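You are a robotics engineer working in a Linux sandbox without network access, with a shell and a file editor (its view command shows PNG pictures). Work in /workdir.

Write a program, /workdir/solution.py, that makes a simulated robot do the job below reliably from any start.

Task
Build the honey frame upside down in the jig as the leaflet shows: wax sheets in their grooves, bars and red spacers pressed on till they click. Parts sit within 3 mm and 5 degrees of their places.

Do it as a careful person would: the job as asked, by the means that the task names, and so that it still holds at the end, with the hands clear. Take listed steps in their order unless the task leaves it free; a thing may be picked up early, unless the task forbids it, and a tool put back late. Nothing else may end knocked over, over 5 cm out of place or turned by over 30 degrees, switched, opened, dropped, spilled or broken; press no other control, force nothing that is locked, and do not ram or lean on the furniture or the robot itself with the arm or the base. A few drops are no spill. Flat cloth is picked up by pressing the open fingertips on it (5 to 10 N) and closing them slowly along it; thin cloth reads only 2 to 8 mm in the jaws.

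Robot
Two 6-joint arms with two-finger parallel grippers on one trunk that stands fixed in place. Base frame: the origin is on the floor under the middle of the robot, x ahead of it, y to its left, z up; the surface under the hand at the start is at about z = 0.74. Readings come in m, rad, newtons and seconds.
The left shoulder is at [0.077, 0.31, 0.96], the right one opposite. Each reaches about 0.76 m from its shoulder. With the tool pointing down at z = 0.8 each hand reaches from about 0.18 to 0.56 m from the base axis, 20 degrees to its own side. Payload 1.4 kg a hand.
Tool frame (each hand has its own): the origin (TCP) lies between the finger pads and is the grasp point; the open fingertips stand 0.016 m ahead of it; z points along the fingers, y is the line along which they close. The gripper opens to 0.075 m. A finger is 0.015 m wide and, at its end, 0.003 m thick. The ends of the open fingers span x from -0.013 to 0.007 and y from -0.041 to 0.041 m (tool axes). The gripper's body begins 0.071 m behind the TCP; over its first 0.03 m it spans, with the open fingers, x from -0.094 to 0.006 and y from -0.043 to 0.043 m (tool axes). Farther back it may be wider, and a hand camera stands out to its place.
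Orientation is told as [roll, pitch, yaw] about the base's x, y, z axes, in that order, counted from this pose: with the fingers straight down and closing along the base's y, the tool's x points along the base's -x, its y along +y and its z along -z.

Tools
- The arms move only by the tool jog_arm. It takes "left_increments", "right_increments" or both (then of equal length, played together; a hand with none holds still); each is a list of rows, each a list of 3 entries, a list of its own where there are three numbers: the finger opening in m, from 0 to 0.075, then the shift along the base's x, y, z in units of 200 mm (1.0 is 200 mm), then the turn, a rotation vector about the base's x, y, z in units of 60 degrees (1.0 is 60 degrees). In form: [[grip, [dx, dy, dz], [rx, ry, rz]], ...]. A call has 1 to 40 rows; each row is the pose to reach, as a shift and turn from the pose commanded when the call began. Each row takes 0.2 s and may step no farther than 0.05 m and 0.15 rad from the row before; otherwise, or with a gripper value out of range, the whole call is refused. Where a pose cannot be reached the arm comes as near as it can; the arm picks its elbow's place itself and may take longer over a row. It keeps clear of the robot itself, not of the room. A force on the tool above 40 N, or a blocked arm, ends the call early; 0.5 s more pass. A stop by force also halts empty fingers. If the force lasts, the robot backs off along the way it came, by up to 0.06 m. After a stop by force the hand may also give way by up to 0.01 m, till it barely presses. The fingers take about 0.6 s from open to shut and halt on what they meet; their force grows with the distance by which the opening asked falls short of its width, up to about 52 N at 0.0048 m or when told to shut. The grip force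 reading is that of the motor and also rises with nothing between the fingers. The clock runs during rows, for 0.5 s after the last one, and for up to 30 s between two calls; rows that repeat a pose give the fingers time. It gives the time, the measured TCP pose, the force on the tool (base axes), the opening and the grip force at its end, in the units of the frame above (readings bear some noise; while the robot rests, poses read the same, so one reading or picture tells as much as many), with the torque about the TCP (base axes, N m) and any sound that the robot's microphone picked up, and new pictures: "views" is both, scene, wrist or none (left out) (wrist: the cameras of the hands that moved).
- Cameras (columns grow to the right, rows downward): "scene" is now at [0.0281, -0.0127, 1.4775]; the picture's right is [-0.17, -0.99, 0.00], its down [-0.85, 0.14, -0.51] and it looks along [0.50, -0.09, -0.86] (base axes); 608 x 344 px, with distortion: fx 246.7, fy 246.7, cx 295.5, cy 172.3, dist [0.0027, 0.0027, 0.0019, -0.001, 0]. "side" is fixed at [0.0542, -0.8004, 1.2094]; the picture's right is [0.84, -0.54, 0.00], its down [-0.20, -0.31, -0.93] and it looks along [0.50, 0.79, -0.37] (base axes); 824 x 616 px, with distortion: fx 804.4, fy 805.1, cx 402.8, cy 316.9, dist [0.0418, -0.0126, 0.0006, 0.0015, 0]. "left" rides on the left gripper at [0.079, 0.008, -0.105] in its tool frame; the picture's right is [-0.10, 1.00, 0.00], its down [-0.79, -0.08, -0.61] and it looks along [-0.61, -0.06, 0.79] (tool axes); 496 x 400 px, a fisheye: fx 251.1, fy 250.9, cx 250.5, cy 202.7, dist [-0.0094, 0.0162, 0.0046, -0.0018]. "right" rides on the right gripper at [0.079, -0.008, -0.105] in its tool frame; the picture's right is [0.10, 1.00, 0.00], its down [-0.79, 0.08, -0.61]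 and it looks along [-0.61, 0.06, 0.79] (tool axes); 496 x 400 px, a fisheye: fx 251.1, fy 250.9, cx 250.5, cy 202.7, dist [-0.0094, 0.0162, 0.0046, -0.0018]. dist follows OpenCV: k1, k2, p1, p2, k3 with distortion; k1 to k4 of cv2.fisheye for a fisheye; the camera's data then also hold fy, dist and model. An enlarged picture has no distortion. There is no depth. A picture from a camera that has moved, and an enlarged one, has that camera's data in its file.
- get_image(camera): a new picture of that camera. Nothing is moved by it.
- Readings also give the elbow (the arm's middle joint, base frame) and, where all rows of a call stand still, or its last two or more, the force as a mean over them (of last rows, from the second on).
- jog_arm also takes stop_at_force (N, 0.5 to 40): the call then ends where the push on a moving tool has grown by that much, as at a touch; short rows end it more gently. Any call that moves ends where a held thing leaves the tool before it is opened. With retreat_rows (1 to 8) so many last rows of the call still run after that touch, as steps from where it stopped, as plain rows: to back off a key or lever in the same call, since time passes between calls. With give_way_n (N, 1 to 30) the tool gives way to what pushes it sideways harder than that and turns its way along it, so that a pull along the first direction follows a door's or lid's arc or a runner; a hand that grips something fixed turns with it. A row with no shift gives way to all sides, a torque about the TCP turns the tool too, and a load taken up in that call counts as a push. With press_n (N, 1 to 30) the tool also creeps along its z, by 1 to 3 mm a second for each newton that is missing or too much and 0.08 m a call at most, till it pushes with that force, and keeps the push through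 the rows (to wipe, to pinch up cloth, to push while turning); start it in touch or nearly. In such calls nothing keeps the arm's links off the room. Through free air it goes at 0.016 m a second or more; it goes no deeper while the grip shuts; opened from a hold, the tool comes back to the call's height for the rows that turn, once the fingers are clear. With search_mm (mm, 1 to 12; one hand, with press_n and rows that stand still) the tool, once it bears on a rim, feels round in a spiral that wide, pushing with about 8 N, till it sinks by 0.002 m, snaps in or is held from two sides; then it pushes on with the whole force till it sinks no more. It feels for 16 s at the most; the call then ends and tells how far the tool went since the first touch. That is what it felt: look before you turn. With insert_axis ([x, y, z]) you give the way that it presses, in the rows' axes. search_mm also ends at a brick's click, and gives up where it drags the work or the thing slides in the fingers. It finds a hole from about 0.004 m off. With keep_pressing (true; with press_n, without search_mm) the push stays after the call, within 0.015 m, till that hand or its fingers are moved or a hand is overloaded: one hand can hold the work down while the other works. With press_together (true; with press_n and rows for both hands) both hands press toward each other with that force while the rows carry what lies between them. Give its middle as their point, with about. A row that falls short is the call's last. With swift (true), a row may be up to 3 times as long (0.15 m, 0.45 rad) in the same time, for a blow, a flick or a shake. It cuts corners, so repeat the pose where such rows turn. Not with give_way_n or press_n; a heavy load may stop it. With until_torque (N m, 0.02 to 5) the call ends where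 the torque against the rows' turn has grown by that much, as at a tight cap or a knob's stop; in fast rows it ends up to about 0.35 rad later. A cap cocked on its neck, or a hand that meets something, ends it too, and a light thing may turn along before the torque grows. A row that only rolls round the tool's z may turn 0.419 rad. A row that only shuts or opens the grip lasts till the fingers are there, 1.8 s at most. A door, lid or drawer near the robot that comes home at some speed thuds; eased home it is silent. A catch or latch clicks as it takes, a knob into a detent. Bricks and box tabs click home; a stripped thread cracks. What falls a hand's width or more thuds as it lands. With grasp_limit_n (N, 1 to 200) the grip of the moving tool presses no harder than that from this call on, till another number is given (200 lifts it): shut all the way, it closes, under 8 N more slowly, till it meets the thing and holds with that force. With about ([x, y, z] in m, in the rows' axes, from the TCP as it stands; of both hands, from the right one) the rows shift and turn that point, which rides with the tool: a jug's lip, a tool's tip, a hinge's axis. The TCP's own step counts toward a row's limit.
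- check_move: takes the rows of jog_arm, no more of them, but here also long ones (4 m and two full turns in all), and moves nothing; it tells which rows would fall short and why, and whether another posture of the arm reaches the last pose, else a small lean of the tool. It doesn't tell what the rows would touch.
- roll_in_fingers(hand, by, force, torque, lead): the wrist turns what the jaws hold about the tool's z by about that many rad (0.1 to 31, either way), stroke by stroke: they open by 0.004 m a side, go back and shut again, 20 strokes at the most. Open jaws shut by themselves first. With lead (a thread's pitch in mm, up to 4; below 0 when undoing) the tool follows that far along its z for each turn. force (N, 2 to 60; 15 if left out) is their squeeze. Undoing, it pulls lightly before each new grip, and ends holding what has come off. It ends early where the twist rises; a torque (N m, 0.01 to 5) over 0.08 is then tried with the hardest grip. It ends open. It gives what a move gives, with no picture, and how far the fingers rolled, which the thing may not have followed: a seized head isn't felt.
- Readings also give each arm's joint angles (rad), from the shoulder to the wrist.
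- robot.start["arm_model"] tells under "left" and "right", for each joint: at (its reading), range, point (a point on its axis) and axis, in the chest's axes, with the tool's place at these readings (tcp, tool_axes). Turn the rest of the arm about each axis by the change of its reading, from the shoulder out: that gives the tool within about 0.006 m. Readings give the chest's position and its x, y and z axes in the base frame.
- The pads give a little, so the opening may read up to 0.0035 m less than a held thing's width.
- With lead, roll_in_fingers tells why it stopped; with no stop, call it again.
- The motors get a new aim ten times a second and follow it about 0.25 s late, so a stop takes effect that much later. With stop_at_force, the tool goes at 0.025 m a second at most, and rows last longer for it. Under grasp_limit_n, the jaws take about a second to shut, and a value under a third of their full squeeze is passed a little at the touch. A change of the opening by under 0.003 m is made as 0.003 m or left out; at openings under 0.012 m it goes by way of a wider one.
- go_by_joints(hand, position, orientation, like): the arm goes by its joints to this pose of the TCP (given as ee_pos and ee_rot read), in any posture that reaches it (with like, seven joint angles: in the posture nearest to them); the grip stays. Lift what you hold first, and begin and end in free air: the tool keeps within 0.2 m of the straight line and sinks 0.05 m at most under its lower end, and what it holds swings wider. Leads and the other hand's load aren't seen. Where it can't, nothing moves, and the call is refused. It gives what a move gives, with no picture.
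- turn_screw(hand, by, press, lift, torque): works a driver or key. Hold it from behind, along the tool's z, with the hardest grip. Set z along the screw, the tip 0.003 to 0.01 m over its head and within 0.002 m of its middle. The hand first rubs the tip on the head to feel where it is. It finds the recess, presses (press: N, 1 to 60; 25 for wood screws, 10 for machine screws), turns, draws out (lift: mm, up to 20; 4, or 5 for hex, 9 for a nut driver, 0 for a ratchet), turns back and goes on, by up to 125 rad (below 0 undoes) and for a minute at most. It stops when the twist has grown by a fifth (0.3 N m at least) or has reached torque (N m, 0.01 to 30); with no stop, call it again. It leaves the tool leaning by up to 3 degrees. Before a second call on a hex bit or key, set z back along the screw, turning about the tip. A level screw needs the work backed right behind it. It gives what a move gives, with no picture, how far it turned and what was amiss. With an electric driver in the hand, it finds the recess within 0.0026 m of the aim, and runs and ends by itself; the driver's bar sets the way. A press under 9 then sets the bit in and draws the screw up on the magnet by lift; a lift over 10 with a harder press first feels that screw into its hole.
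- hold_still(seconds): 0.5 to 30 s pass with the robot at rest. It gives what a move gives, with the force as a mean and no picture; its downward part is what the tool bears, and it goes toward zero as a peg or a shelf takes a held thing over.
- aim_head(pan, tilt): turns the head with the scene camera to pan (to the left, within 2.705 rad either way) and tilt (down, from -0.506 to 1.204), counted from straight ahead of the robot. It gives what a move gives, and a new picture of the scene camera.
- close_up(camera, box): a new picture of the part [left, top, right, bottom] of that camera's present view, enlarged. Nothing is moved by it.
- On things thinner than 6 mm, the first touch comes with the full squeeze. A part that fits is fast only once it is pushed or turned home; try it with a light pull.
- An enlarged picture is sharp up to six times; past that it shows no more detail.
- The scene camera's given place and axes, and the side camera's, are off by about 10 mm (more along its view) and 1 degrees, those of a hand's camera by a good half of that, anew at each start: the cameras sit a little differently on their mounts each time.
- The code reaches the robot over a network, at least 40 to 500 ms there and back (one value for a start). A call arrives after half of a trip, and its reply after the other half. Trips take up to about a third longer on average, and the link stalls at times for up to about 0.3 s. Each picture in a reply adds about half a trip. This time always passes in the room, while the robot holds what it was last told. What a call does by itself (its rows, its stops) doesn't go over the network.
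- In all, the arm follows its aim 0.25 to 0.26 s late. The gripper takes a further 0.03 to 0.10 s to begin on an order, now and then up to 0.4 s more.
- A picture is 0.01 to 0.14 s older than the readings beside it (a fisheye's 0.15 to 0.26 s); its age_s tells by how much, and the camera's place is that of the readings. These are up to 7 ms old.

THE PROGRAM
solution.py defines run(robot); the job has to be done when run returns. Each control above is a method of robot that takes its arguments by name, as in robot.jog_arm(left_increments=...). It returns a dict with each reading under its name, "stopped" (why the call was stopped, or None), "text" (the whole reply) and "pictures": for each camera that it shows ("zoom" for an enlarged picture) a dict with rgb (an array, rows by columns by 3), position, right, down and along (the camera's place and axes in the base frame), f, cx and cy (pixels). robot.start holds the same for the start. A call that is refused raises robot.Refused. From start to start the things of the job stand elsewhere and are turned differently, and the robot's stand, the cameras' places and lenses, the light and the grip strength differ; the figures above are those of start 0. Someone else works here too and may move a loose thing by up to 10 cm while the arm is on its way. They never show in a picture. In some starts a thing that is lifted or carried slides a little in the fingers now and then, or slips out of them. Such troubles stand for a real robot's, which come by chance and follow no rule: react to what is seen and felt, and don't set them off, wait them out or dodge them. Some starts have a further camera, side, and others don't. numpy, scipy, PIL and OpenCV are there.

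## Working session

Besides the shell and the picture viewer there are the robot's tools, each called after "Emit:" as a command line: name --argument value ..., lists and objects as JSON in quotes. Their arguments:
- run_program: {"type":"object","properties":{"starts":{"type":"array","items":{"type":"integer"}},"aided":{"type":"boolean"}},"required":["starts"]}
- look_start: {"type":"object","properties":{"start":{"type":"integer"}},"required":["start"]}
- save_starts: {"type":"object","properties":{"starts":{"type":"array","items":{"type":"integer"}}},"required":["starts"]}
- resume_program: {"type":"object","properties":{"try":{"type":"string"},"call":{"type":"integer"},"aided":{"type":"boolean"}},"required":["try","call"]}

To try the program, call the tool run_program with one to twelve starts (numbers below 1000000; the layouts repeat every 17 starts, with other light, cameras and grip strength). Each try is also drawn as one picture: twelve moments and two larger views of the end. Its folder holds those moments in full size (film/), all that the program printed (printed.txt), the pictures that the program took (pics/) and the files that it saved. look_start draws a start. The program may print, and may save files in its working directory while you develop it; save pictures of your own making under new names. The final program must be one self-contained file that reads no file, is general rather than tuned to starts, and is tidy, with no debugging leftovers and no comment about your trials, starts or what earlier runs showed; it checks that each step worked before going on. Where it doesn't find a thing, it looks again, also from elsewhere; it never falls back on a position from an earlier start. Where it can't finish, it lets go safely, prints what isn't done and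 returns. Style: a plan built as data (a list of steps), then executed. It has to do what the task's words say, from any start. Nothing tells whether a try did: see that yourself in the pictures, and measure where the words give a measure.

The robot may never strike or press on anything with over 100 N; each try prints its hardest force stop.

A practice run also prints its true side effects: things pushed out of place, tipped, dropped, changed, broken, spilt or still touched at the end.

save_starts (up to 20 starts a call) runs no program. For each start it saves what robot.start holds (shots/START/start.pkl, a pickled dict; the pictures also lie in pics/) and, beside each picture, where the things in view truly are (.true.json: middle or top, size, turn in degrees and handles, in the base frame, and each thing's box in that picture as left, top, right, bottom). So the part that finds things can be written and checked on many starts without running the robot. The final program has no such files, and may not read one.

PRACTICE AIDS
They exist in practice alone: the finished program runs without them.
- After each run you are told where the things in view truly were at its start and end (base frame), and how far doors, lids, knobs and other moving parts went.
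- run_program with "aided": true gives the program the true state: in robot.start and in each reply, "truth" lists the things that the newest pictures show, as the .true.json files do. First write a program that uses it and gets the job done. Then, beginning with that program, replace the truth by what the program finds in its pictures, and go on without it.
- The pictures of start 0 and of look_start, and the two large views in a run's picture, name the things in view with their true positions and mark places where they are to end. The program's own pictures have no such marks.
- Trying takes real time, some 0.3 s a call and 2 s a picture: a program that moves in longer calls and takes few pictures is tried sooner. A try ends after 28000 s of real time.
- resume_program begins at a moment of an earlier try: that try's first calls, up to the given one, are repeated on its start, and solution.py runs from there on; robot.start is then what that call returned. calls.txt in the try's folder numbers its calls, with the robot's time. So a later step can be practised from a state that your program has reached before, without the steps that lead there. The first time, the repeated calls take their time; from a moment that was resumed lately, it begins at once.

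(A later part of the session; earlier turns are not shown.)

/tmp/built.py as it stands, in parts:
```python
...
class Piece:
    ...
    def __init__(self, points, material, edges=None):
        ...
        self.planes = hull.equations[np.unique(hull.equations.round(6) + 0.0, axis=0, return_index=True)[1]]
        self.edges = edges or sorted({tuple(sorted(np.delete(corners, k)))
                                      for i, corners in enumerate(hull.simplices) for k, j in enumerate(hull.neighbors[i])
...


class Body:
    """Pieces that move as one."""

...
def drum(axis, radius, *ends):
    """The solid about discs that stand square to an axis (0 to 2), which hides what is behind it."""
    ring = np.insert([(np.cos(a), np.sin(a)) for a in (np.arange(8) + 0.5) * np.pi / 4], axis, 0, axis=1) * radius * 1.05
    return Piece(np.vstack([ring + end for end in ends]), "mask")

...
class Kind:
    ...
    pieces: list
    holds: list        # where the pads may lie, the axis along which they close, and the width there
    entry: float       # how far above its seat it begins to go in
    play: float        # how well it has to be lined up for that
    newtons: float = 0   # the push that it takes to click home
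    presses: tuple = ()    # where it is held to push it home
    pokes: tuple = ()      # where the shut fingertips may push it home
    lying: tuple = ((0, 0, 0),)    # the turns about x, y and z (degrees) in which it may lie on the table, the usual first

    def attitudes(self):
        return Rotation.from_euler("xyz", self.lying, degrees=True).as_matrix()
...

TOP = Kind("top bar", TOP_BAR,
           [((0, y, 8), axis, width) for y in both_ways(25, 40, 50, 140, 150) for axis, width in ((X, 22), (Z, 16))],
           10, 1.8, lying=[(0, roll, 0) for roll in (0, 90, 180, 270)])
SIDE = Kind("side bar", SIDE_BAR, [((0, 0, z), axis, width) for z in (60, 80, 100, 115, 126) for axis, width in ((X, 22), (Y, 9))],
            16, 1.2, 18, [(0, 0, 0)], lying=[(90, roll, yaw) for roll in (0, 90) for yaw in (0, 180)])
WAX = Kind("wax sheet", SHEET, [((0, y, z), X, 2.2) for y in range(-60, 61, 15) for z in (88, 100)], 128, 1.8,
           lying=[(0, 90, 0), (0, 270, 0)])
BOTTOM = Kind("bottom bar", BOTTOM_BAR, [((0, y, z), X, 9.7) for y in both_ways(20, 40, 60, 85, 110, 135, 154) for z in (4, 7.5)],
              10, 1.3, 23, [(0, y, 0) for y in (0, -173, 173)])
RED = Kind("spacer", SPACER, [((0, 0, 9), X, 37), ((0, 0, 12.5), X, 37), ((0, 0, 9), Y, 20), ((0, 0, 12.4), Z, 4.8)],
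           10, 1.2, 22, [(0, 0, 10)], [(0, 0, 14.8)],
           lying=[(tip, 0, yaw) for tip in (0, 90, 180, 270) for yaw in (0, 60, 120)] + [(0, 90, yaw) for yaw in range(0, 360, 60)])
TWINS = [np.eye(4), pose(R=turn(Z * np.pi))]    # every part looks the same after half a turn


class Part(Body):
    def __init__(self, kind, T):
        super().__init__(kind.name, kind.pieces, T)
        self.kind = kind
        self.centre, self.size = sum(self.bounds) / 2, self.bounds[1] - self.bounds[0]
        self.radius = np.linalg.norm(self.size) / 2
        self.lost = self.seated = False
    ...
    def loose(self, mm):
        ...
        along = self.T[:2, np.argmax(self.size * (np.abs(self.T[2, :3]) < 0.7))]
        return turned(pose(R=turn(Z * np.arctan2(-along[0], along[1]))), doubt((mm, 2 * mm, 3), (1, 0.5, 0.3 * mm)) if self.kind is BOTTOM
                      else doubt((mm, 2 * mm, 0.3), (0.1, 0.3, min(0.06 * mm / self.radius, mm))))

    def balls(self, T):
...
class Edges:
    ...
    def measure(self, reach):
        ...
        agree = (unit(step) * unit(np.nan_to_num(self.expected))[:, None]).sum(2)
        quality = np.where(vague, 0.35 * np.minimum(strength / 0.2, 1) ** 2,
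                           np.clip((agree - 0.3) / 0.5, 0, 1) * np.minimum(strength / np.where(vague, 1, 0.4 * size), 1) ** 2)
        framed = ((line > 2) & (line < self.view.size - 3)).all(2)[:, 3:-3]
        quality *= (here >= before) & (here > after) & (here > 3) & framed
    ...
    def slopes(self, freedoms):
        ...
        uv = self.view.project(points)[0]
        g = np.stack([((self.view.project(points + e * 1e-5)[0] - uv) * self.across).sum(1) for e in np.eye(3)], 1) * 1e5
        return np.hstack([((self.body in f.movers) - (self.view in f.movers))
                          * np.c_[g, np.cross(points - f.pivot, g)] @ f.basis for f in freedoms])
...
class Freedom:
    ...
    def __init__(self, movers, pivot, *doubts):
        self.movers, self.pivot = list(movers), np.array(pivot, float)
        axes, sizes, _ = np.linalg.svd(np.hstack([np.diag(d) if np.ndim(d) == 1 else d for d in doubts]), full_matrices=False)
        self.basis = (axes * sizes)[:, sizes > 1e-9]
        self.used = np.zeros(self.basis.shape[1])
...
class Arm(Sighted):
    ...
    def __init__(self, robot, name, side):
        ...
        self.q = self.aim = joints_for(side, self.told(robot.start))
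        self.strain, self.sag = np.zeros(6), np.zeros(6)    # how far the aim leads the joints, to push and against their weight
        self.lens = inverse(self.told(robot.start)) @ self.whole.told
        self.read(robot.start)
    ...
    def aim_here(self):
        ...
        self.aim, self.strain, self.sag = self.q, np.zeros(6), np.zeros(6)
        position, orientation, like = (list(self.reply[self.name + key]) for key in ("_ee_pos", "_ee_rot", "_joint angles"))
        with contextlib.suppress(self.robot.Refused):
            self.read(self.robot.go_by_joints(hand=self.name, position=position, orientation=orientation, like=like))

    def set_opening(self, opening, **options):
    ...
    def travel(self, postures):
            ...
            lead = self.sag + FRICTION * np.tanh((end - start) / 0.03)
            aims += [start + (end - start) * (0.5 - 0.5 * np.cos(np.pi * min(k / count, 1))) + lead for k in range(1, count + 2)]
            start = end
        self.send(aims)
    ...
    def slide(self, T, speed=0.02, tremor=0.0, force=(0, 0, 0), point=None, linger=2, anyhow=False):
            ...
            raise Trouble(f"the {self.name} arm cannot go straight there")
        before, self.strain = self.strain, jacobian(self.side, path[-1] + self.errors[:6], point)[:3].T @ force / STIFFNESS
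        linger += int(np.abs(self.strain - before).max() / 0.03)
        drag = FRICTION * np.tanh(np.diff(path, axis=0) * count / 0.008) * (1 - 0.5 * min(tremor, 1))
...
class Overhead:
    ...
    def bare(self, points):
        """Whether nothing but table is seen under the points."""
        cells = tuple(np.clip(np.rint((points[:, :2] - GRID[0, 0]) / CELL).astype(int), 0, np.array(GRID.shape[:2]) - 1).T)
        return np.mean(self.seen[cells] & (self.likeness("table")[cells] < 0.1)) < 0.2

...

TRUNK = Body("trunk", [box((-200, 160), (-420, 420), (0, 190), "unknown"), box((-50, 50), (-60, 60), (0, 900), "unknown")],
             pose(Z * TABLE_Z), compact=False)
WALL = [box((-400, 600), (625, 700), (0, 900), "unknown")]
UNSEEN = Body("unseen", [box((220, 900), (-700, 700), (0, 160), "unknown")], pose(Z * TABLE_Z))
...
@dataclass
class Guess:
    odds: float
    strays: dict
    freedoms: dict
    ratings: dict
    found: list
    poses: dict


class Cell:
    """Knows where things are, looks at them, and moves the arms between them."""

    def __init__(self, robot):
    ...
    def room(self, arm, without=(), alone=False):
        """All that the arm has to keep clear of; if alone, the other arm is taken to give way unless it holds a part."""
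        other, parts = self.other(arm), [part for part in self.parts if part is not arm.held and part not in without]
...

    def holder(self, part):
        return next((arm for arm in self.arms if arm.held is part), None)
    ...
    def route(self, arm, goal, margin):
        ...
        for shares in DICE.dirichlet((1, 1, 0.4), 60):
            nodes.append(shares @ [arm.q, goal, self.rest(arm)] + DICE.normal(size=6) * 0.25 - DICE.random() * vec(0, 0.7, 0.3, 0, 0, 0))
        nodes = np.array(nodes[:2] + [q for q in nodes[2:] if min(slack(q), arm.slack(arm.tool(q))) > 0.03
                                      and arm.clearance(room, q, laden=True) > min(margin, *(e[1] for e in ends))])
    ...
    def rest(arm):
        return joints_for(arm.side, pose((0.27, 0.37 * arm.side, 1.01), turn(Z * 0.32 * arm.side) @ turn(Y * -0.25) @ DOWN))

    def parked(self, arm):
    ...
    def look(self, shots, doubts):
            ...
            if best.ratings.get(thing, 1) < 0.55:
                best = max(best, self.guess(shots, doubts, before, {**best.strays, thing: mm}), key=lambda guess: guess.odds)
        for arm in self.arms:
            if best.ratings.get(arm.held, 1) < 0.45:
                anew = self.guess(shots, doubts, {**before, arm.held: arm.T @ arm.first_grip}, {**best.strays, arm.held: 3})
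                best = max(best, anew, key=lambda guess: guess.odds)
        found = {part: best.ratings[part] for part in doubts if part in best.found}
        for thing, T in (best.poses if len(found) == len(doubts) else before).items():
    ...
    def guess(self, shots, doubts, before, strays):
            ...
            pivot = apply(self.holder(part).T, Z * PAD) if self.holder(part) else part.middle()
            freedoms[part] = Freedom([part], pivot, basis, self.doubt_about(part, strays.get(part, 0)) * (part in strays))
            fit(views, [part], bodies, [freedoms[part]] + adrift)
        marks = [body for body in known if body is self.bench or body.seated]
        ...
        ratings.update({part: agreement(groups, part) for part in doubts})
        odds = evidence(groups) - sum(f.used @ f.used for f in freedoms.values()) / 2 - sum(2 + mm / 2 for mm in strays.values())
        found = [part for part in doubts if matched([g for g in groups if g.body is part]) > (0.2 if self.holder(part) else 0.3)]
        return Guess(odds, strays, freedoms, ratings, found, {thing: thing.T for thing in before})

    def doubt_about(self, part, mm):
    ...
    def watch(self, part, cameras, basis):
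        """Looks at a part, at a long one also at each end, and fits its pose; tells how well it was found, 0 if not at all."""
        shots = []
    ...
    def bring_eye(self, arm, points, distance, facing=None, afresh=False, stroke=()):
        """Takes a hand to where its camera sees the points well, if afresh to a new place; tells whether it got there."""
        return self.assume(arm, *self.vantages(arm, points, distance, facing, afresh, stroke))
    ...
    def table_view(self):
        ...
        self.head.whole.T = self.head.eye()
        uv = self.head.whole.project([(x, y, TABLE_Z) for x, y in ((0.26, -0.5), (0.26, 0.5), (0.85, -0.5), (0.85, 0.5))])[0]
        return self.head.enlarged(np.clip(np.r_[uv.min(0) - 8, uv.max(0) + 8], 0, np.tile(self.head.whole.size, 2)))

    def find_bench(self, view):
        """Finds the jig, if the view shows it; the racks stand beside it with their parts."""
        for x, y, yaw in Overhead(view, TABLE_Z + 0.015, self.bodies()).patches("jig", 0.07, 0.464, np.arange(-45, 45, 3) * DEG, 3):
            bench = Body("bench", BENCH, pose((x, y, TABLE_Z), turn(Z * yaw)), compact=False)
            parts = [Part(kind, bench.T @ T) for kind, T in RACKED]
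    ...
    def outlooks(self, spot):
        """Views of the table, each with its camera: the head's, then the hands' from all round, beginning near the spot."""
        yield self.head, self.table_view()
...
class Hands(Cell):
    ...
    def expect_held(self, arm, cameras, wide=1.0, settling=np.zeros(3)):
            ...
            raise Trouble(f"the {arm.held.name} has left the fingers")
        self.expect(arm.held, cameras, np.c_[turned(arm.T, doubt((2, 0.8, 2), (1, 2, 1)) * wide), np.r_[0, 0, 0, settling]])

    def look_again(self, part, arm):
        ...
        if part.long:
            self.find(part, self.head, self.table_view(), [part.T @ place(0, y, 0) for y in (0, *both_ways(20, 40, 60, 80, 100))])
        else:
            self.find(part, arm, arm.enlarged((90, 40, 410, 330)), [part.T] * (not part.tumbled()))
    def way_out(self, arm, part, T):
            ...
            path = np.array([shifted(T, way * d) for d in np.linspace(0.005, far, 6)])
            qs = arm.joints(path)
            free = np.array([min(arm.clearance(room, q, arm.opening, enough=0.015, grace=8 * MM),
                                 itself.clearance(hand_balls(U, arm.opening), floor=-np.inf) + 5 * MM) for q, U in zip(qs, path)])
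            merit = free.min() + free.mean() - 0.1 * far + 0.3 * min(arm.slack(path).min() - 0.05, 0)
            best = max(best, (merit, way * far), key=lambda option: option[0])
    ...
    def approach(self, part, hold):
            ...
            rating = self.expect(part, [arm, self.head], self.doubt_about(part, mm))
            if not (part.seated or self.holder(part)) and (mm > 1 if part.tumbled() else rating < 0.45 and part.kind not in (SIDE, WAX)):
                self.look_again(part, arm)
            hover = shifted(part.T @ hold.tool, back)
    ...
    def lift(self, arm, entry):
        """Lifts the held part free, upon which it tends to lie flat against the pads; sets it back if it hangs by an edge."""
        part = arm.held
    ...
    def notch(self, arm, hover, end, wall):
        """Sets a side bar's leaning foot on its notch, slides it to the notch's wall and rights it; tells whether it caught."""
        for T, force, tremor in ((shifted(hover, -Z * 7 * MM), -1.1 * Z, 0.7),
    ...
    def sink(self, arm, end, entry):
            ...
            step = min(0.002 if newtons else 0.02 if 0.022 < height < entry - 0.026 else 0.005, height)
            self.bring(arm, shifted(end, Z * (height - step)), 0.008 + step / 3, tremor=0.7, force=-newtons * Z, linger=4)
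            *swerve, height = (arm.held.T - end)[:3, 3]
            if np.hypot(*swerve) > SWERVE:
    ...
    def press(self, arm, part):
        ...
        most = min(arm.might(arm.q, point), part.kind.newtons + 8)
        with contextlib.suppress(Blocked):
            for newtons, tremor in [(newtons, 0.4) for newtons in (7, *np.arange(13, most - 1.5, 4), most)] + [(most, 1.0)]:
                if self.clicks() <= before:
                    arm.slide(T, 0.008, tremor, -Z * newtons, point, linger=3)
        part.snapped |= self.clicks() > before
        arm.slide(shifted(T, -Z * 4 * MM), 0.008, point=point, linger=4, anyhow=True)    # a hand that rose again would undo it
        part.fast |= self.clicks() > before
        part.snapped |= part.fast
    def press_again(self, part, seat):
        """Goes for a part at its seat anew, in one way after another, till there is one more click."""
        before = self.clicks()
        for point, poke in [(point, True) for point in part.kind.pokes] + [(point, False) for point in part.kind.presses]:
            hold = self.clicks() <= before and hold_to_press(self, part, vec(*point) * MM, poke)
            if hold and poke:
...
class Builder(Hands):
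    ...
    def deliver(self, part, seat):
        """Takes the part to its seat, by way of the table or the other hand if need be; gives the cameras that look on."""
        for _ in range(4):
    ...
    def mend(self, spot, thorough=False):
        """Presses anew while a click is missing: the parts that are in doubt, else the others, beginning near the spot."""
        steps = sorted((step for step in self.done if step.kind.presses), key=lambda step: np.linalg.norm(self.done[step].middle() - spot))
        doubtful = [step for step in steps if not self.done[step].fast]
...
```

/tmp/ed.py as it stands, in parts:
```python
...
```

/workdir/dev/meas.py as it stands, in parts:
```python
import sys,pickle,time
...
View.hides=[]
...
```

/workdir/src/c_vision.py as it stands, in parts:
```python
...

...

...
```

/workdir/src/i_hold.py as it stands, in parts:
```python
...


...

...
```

```bash
cd /workdir/src && cat > /tmp/e4.py <<'EOF'
exec(open('/tmp/ed.py').read())
f='b_shapes.py'
cut(f,'        self.edges = edges or','class Body','''        self.edges = edges or sorted({tuple(sorted(np.delete(hull.simplices[i], k)))
                                      for (i, k), j in np.ndenumerate(hull.neighbors)
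                                      if hull.equations[i, :3] @ hull.equations[j, :3] < 0.98})


''')
sub(f,'''    ring = np.insert([(np.cos(a), np.sin(a)) for a in (np.arange(8) + 0.5) * np.pi / 4], axis, 0, axis=1) * radius * 1.05
''','''    angles = (np.arange(8) + 0.5) * np.pi / 4
    ring = np.insert(np.c_[np.cos(angles), np.sin(angles)], axis, 0, axis=1) * radius * 1.05
''')
cut(f,'    holds: list ','    def attitudes','''    holds: list                    # where the pads may lie, the axis along which they close, and the width there
    entry: float                   # how far above its seat it begins to go in
    play: float                    # how well it has to be lined up for that
    newtons: float = 0             # the push that it takes to click home
    presses: tuple = ()            # where it is held to push it home
    pokes: tuple = ()              # where the shut fingertips may push it home
    lying: tuple = ((0, 0, 0),)    # the turns about x, y and z (degrees) in which it may lie, the usual one first

''')
cut(f,'TOP = Kind(','TWINS =','''TOP = Kind(
    "top bar", TOP_BAR, entry=10, play=1.8,
    holds=[((0, y, 8), axis, width) for y in both_ways(25, 40, 50, 140, 150) for axis, width in ((X, 22), (Z, 16))],
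    lying=[(0, roll, 0) for roll in (0, 90, 180, 270)])
SIDE = Kind(
    "side bar", SIDE_BAR, entry=16, play=1.2, newtons=18, presses=[(0, 0, 0)],
    holds=[((0, 0, z), axis, width) for z in (60, 80, 100, 115, 126) for axis, width in ((X, 22), (Y, 9))],
    lying=[(90, roll, yaw) for roll in (0, 90) for yaw in (0, 180)])
WAX = Kind(
    "wax sheet", SHEET, entry=128, play=1.8,
    holds=[((0, y, z), X, 2.2) for y in range(-60, 61, 15) for z in (88, 100)],
    lying=[(0, 90, 0), (0, 270, 0)])
BOTTOM = Kind(
    "bottom bar", BOTTOM_BAR, entry=10, play=1.3, newtons=23, presses=[(0, y, 0) for y in (0, -173, 173)],
    holds=[((0, y, z), X, 9.7) for y in both_ways(20, 40, 60, 85, 110, 135, 154) for z in (4, 7.5)])
RED = Kind(
    "spacer", SPACER, entry=10, play=1.2, newtons=22, presses=[(0, 0, 10)], pokes=[(0, 0, 14.8)],
    holds=[((0, 0, 9), X, 37), ((0, 0, 12.5), X, 37), ((0, 0, 9), Y, 20), ((0, 0, 12.4), Z, 4.8)],
    lying=[(tip, 0, yaw) for tip in (0, 90, 180, 270) for yaw in (0, 60, 120)]
    + [(0, 90, yaw) for yaw in range(0, 360, 60)])
''')
sub(f,'''        return turned(pose(R=turn(Z * np.arctan2(-along[0], along[1]))), doubt((mm, 2 * mm, 3), (1, 0.5, 0.3 * mm)) if self.kind is BOTTOM
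                      else doubt((mm, 2 * mm, 0.3), (0.1, 0.3, min(0.06 * mm / self.radius, mm))))
''','''        heading = pose(R=turn(Z * np.arctan2(-along[0], along[1])))
        if self.kind is BOTTOM:
            return turned(heading, doubt((mm, 2 * mm, 3), (1, 0.5, 0.3 * mm)))
        return turned(heading, doubt((mm, 2 * mm, 0.3), (0.1, 0.3, min(0.06 * mm / self.radius, mm))))
''')
f='c_vision.py'
sub(f,'''        quality = np.where(vague, 0.35 * np.minimum(strength / 0.2, 1) ** 2,
                           np.clip((agree - 0.3) / 0.5, 0, 1) * np.minimum(strength / np.where(vague, 1, 0.4 * size), 1) ** 2)
''','''        quality = (np.where(vague, 0.35, np.clip((agree - 0.3) / 0.5, 0, 1))
                   * np.minimum(strength / np.where(vague, 0.2, 0.4 * size), 1) ** 2)
''')
sub(f,'''        g = np.stack([((self.view.project(points + e * 1e-5)[0] - uv) * self.across).sum(1) for e in np.eye(3)], 1) * 1e5
''','''        nudged = [self.view.project(points + axis * 1e-5)[0] for axis in np.eye(3)]
        g = np.stack([((moved - uv) * self.across).sum(1) for moved in nudged], 1) * 1e5
''')
sub(f,'''        axes, sizes, _ = np.linalg.svd(np.hstack([np.diag(d) if np.ndim(d) == 1 else d for d in doubts]), full_matrices=False)
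''','''        twists = np.hstack([np.diag(d) if np.ndim(d) == 1 else d for d in doubts])
        axes, sizes, _ = np.linalg.svd(twists, full_matrices=False)
''')
f='f_arm.py'
sub(f,'''        self.strain, self.sag = np.zeros(6), np.zeros(6)    # how far the aim leads the joints, to push and against their weight
''','''        self.strain = np.zeros(6)             # how far the aim leads the joints in order to push
        self.sag = np.zeros(6)                # and how far to make up for their weight
''')
sub(f,'''        position, orientation, like = (list(self.reply[self.name + key]) for key in ("_ee_pos", "_ee_rot", "_joint angles"))
        with contextlib.suppress(self.robot.Refused):
            self.read(self.robot.go_by_joints(hand=self.name, position=position, orientation=orientation, like=like))
''','''        position, angles, like = (list(self.reply[self.name + key]) for key in ("_ee_pos", "_ee_rot", "_joint angles"))
        with contextlib.suppress(self.robot.Refused):
            self.read(self.robot.go_by_joints(hand=self.name, position=position, orientation=angles, like=like))
''')
sub(f,'''            aims += [start + (end - start) * (0.5 - 0.5 * np.cos(np.pi * min(k / count, 1))) + lead for k in range(1, count + 2)]
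''','''            shares = 0.5 - 0.5 * np.cos(np.pi * np.minimum(np.arange(1, count + 2) / count, 1))
            aims += [start + (end - start) * share + lead for share in shares]
''')
sub(f,'''        before, self.strain = self.strain, jacobian(self.side, path[-1] + self.errors[:6], point)[:3].T @ force / STIFFNESS
''','''        torques = jacobian(self.side, path[-1] + self.errors[:6], point)[:3].T @ force
        before, self.strain = self.strain, torques / STIFFNESS
''')
f='g_find.py'
sub(f,'''        cells = tuple(np.clip(np.rint((points[:, :2] - GRID[0, 0]) / CELL).astype(int), 0, np.array(GRID.shape[:2]) - 1).T)
''','''        cells = np.rint((points[:, :2] - GRID[0, 0]) / CELL).astype(int)
        cells = tuple(np.clip(cells, 0, np.array(GRID.shape[:2]) - 1).T)
''')
f='h_cell.py'
cut(f,'TRUNK = ','WALL = ','''TRUNK = Body("trunk", [box((-200, 160), (-420, 420), (0, 190), "unknown"),
                       box((-50, 50), (-60, 60), (0, 900), "unknown")], pose(Z * TABLE_Z), compact=False)
''')
cut(f,'        """All that the arm has to keep clear of;','    def holder','''        """All that the arm has to keep clear of; if alone, an empty other arm is taken to give way."""
        other, parts = self.other(arm), [part for part in self.parts if part is not arm.held and part not in without]
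        balls = None if alone and not other.held else other.bulk(other.q) + (0, 0, 0, 0.008 if other.held else 0.02)
        return Room([TRUNK] + [self.bench] * (self.bench is not None) + self.backdrop + parts, balls)

''')
sub(f,'''            nodes.append(shares @ [arm.q, goal, self.rest(arm)] + DICE.normal(size=6) * 0.25 - DICE.random() * vec(0, 0.7, 0.3, 0, 0, 0))
''','''            scatter = DICE.normal(size=6) * 0.25 - DICE.random() * vec(0, 0.7, 0.3, 0, 0, 0)
            nodes.append(shares @ [arm.q, goal, self.rest(arm)] + scatter)
''')
sub(f,'''        return joints_for(arm.side, pose((0.27, 0.37 * arm.side, 1.01), turn(Z * 0.32 * arm.side) @ turn(Y * -0.25) @ DOWN))
''','''        R = turn(Z * 0.32 * arm.side) @ turn(Y * -0.25) @ DOWN
        return joints_for(arm.side, pose((0.27, 0.37 * arm.side, 1.01), R))
''')
sub(f,'''                best = max(best, self.guess(shots, doubts, before, {**best.strays, thing: mm}), key=lambda guess: guess.odds)
''','''                best = max(best, self.guess(shots, doubts, before, {**best.strays, thing: mm}))
''')
sub(f,'''                anew = self.guess(shots, doubts, {**before, arm.held: arm.T @ arm.first_grip}, {**best.strays, arm.held: 3})
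                best = max(best, anew, key=lambda guess: guess.odds)
''','''                as_taken = {**before, arm.held: arm.T @ arm.first_grip}
                best = max(best, self.guess(shots, doubts, as_taken, {**best.strays, arm.held: 3}))
''')
sub(f,'''class Guess:
    odds: float
    strays: dict
    freedoms: dict
    ratings: dict
    found: list
    poses: dict
''','''class Guess:
    """One way to explain a set of pictures; the likelier counts as the greater."""
    odds: float
    strays: dict      # by how many mm cameras and parts were allowed to be off
    freedoms: dict
    ratings: dict     # how well each camera and part fits
    found: list
    poses: dict

    def __gt__(self, other):
        return self.odds > other.odds
''')
sub(f,'''            freedoms[part] = Freedom([part], pivot, basis, self.doubt_about(part, strays.get(part, 0)) * (part in strays))
''','''            astray = self.doubt_about(part, strays.get(part, 0)) * (part in strays)
            freedoms[part] = Freedom([part], pivot, basis, astray)
''')
sub(f,'''        odds = evidence(groups) - sum(f.used @ f.used for f in freedoms.values()) / 2 - sum(2 + mm / 2 for mm in strays.values())
        found = [part for part in doubts if matched([g for g in groups if g.body is part]) > (0.2 if self.holder(part) else 0.3)]
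        return Guess(odds, strays, freedoms, ratings, found, {thing: thing.T for thing in before})
''','''        surprise = sum(f.used @ f.used for f in freedoms.values()) / 2 + sum(2 + mm / 2 for mm in strays.values())
        found = [part for part in doubts
                 if matched([g for g in groups if g.body is part]) > (0.2 if self.holder(part) else 0.3)]
        poses = {thing: thing.T for thing in before}
        return Guess(evidence(groups) - surprise, strays, freedoms, ratings, found, poses)
''')
sub(f,'''"""Looks at a part, at a long one also at each end, and fits its pose; tells how well it was found, 0 if not at all."""''','''"""Looks at a part, at a long one also at each end, and fits its pose; rates the fit, 0 if it is not there."""''')
sub(f,'''"""Takes a hand to where its camera sees the points well, if afresh to a new place; tells whether it got there."""''','''"""Takes a hand to where its camera sees the points well (afresh: to a new place); tells if it got there."""''')
sub(f,'''        uv = self.head.whole.project([(x, y, TABLE_Z) for x, y in ((0.26, -0.5), (0.26, 0.5), (0.85, -0.5), (0.85, 0.5))])[0]
''','''        uv = self.head.whole.project([(x, y, TABLE_Z) for x in (0.26, 0.85) for y in both_ways(0.5)])[0]
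''')
sub(f,'''        for x, y, yaw in Overhead(view, TABLE_Z + 0.015, self.bodies()).patches("jig", 0.07, 0.464, np.arange(-45, 45, 3) * DEG, 3):
''','''        overhead = Overhead(view, TABLE_Z + 0.015, self.bodies())
        for x, y, yaw in overhead.patches("jig", 0.07, 0.464, np.arange(-45, 45, 3) * DEG, 3):
''')
sub(f,'''"""Views of the table, each with its camera: the head's, then the hands' from all round, beginning near the spot."""''','''"""Views of the table with their cameras: the head's, then the hands' from all round, from near the spot on."""''')
f='i_hold.py'
sub(f,'''            for poses, turns in ((tools, angles), (settled, angles * Z)):
                poses[:, :3, :3] = np.c_[np.cross(close, down), close, down] @ Rotation.from_euler("ZXY", turns).as_matrix()
''','''            square = np.c_[np.cross(close, down), close, down]
            for poses, turns in ((tools, angles), (settled, angles * Z)):
                poses[:, :3, :3] = square @ Rotation.from_euler("ZXY", turns).as_matrix()
''')
sub(f,'''            cost = first[k] + crowding(arm, room, T @ tool, gape(width), part.balls(T)) + REPEAT * sum(
                taker is arm and np.linalg.norm(gap(U, T @ tool) * (1, 1, 1, 0.05, 0.05, 0.05)) < 0.018 for taker, U in part.tried)
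''','''            repeats = sum(taker is arm and np.linalg.norm(gap(U, T @ tool) * (1, 1, 1, 0.05, 0.05, 0.05)) < 0.018
                          for taker, U in part.tried)
            cost = first[k] + crowding(arm, room, T @ tool, gape(width), part.balls(T)) + REPEAT * repeats
''')
sub(f,'''    return cheapest(cell, cell.arms, part, part.T, holds,
                    lambda arm: (tightness(arm, part.T @ holds.tools, seat), np.zeros(len(holds.tools))),
                    lambda arm, tool, width: 2 * weakness(arm, part.T @ tool, apply(part.T @ tool, Z * PAD), part.kind.newtons))
''','''
    def bounds(arm):
        return tightness(arm, part.T @ holds.tools, seat), np.zeros(len(holds.tools))

    def sequel(arm, tool, _):
        return 2 * weakness(arm, part.T @ tool, apply(part.T @ tool, Z * PAD), part.kind.newtons)

    return cheapest(cell, cell.arms, part, part.T, holds, bounds, sequel)
''')
cut(f,'    starts, ends = part.T @ holds.tools','def where_it_lies','''    end, rooms = shifted(part.T, shift), {arm: cell.room(arm, without=[part], alone=True) for arm in cell.arms}

    def bounds(arm):
        return tightness(arm, part.T @ holds.tools, lying), tightness(arm, end @ holds.tools, lying)

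    def sequel(arm, tool, width):
        return tightness(arm, end @ tool, lying) + crowding(arm, rooms[arm], end @ tool, width, part.balls(end))

    return cheapest(cell, cell.arms, part, part.T, holds, bounds, sequel), shift


''')
cut(f,'    """Berths on the free table','    room, stops = room_around','''    """Berths on the free table before the jig, and in the air above it; a part that has tumbled may be turned anyhow."""
    spots = [apply(cell.bench.T, (x, y, 0)) for x in (-0.09, -0.13) for y in np.arange(-0.3, 0.31, 0.06)]
    if part.tumbled():
        lying = [(DICE.choice(spots), turn(Z * DICE.uniform(-np.pi, np.pi)) @ DICE.choice(part.kind.attitudes()))
                 for _ in range(150 * (part.kind is not WAX))]
        aloft = [(DICE.uniform((0.32, -0.08, 0.87), (0.36 + part.radius / 2, 0.08, 1.0)), R)
                 for R in Rotation.from_quat(DICE.normal(size=(150 * (part.kind is not RED), 4))).as_matrix()]
    else:
        yaws = {RED: range(0, 180, 30), TOP: (0,), BOTTOM: (0,)}.get(part.kind, ())
        lying = itertools.product(spots, [cell.bench.T[:3, :3] @ turn(Z * yaw * DEG) for yaw in yaws])
        middles = [vec(0.34, y, z) for y in (-0.07, 0, 0.07) for z in (0.87, 0.93)] * (part.kind in (SIDE, WAX))
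        aloft = itertools.product(middles, [turn(Z * yaw * DEG) @ turn(lean * 30 * DEG)
                                            for yaw in range(0, 180, 45) for lean in (0 * X, *both_ways(X, Y))])
''')
sub(f,'in the air above it; a part that has tumbled may be turned anyhow','in the air above it; a tumbled part may be turned anyhow')
f='j_work.py'
sub(f,'''        self.expect(arm.held, cameras, np.c_[turned(arm.T, doubt((2, 0.8, 2), (1, 2, 1)) * wide), np.r_[0, 0, 0, settling]])
''','''        sliding = turned(arm.T, doubt((2, 0.8, 2), (1, 2, 1)) * wide)
        self.expect(arm.held, cameras, np.c_[sliding, np.r_[0, 0, 0, settling]])
''')
sub(f,'''            self.find(part, self.head, self.table_view(), [part.T @ place(0, y, 0) for y in (0, *both_ways(20, 40, 60, 80, 100))])
''','''            lengthwise = [part.T @ place(0, y, 0) for y in (0, *both_ways(20, 40, 60, 80, 100))]
            self.find(part, self.head, self.table_view(), lengthwise)
''')
sub(f,'''            qs = arm.joints(path)
            free = np.array([min(arm.clearance(room, q, arm.opening, enough=0.015, grace=8 * MM),
                                 itself.clearance(hand_balls(U, arm.opening), floor=-np.inf) + 5 * MM) for q, U in zip(qs, path)])
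''','''            free = np.array([min(arm.clearance(room, arm.joints(U), arm.opening, enough=0.015, grace=8 * MM),
                                 itself.clearance(hand_balls(U, arm.opening), floor=-np.inf) + 5 * MM) for U in path])
''')
sub(f,'''            if not (part.seated or self.holder(part)) and (mm > 1 if part.tumbled() else rating < 0.45 and part.kind not in (SIDE, WAX)):
''','''            unsure = mm > 1 if part.tumbled() else rating < 0.45 and part.kind not in (SIDE, WAX)
            if unsure and not (part.seated or self.holder(part)):
''')
sub(f,'''"""Lifts the held part free, upon which it tends to lie flat against the pads; sets it back if it hangs by an edge."""''','''"""Lifts the held part free, upon which it lies flat against the pads; sets it back if it hangs by an edge."""''')
sub(f,'''"""Sets a side bar's leaning foot on its notch, slides it to the notch's wall and rights it; tells whether it caught."""''','''"""Sets a side bar's leaning foot on its notch, slides it to the wall and rights it; tells if it caught."""''')
sub(f,'''            self.bring(arm, shifted(end, Z * (height - step)), 0.008 + step / 3, tremor=0.7, force=-newtons * Z, linger=4)
''','''            lower = shifted(end, Z * (height - step))
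            self.bring(arm, lower, 0.008 + step / 3, tremor=0.7, force=-newtons * Z, linger=4)
''')
sub(f,'''        with contextlib.suppress(Blocked):
            for newtons, tremor in [(newtons, 0.4) for newtons in (7, *np.arange(13, most - 1.5, 4), most)] + [(most, 1.0)]:
''','''        pushes = [(newtons, 0.4) for newtons in (7, *np.arange(13, most - 1.5, 4), most)] + [(most, 1.0)]
        with contextlib.suppress(Blocked):
            for newtons, tremor in pushes:
''')
sub(f,'''        arm.slide(shifted(T, -Z * 4 * MM), 0.008, point=point, linger=4, anyhow=True)    # a hand that rose again would undo it
''','''        eased = shifted(T, -Z * 4 * MM)    # a hand that rose again would undo it
        arm.slide(eased, 0.008, point=point, linger=4, anyhow=True)
''')
sub(f,'''        before = self.clicks()
        for point, poke in [(point, True) for point in part.kind.pokes] + [(point, False) for point in part.kind.presses]:
''','''        before, kind = self.clicks(), part.kind
        for point, poke in [(point, True) for point in kind.pokes] + [(point, False) for point in kind.presses]:
''')
f='k_plan.py'
sub(f,'''"""Takes the part to its seat, by way of the table or the other hand if need be; gives the cameras that look on."""''','''"""Takes the part to its seat, if need be by way of the table or the other hand; gives the watching cameras."""''')
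sub(f,'''"""Presses anew while a click is missing: the parts that are in doubt, else the others, beginning near the spot."""
        steps = sorted((step for step in self.done if step.kind.presses), key=lambda step: np.linalg.norm(self.done[step].middle() - spot))
''','''"""Presses anew while a click is missing: the parts in doubt, else the others, beginning near the spot."""
        steps = sorted((step for step in self.done if step.kind.presses),
                       key=lambda step: np.linalg.norm(self.done[step].middle() - spot))
''')
EOF
python3 /tmp/e4.py && cd .. && python3 tools/build.py /tmp/built.py; awk 'length>120{print FILENAME":"FNR": "$0}' src/*.py
cat > /tmp/unused.py <<'EOF'
import ast,re,builtins
s=open('/tmp/built.py').read(); t=ast.parse(s)
defs=[n.name for n in ast.walk(t) if isinstance(n,(ast.FunctionDef,ast.ClassDef))]+[x.id for n in t.body if isinstance(n,ast.Assign) for tg in n.targets for x in ast.walk(tg) if isinstance(x,ast.Name)]
print('unused',[d for d in defs if len(re.findall(r'\b'+d+r'\b',s))<2])
import symtable
def walk(tb,g):
    for sy in tb.get_symbols():
        if sy.is_global() and sy.is_referenced() and sy.get_name() not in g and not hasattr(builtins,sy.get_name()): print('undefined',sy.get_name(),tb.get_name())
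        if tb.get_type()=='function' and sy.is_local() and not sy.is_referenced() and not any(sy.get_name() in [q.get_name() for q in c.get_symbols()] for c in tb.get_children()) and sy.get_name() not in('_','self'): print('unused local',sy.get_name(),tb.get_name())
    for c in tb.get_children(): walk(c,g)
tb=symtable.symtable(s,'x','exec'); walk(tb,{x.get_name() for x in tb.get_symbols() if x.is_assigned() or x.is_imported() or x.is_namespace()})
attrs=set(re.findall(r'self\.(\w+)',s)); print('attrs once',[a for a in attrs if len(re.findall(r'\b'+a+r'\b',s))<2])
EOF
python3 /tmp/unused.py; python3 /tmp/t9.py; python3 dev/study2.py "range(9)" 5; python3 dev/see.py 035_start86/v028 | tail -2
```

```text
2231 lines, longest 120 over 120: 0
unused ['run', 'on_level', '__gt__']
unused local ys along_y
unused local xs along_x
unused local ring drum
unused local side finger
unused local lengthwise finger
unused local tip finger
unused local steps __init__
unused local k __init__
unused local .0 genexpr
unused local .0 genexpr
unused local .0 genexpr
unused local .0 genexpr
unused local uv slopes
unused local g slopes
unused local .0 genexpr
unused local .0 genexpr
unused local .0 genexpr
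unused local .0 genexpr
unused local .0 genexpr
unused local shifts agreement
unused local .0 genexpr
unused local inner finger_points
unused local outer finger_points
unused local .0 genexpr
unused local .0 genexpr
unused local errors mount
unused local T slopes
unused local .0 genexpr
unused local lead travel
unused local tilts aimed
unused local rolls aimed
unused local without room
unused local .0 genexpr
unused local p passable
unused local T route
unused local .0 genexpr
unused local .0 genexpr
unused local .0 genexpr
unused local .0 genexpr
unused local .0 genexpr
unused local ignoring sees
unused local .0 genexpr
unused local roll sightings
unused local .0 genexpr
unused local .0 genexpr
unused local berth reach
unused local .0 genexpr
unused local part room_around
unused local .0 genexpr
unused local holds least_costs
unused local rise refuge
unused local room way_out
unused local .0 genexpr
unused local .0 genexpr
unused local .0 genexpr
unused local .0 genexpr
unused local .0 genexpr
unused local .0 genexpr
attrs once []
035_start80/setback211 [-45.97  15.98  12.94] ('left', np.float64(0.0038053019082542328)) [0.   0.04 0.  ] 0.01662302017211914
None None 39.3216598033905
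035_start81/setback251 [ -51.38 -147.13    4.25] ('right', np.float64(0.0038053019082541217)) [-0.04  0.    0.  ] 0.018587827682495117
False ('right', np.float64(0.3585749668299153)) 0.10014224052429199
[ -90. -120.    8.] 0.28620820458593327 0.0945742130279541
5 0.07 l0.1@[25,10]w22t25s0.42 | l1.3@[0,80]w9t50s0.28 | l0.2@[0,115]w9t20s0.31 | l0.2@[0,80]w22t15s0.45 | r0.4@[-60,88]w2t35>(-104,-161,44,air30)l0.2@[-30,100]w2t80s0.47 | r0.2@[15,88]w2t50s0.42 | l0.8@[40,4]w10t36k11s0.52 | l0.5@[0,12]w37t35s0.43 | l0.0@[0,12]w37t15>(-90,-120,30)r0.7@[0,12]w37t30s0.33 41s
035_start86/v028 424.1 [array([ 1.98,  3.04,  1.91, 14.53, -0.46])]
    {} odds 70.6 {'right': 0.76, 'spacer': 0.77} [array([-0.2, -0.9,  1.2, 14.7, -0.4])]
```

```bash
cd /workdir/src && python3 - <<'EOF'
exec(open('/tmp/ed.py').read())
cut('c_vision.py','    def on_level','    def colours','')
EOF
cd .. && cp -r src /tmp/src_bak_2100 && cat > solution.py <<'EOF'
exec(open('/workdir/dev/lib.py').read()); exec(open('/workdir/dev/hooks.py').read())
SETBACKS=12
EOF
```

```text
(no output)
```

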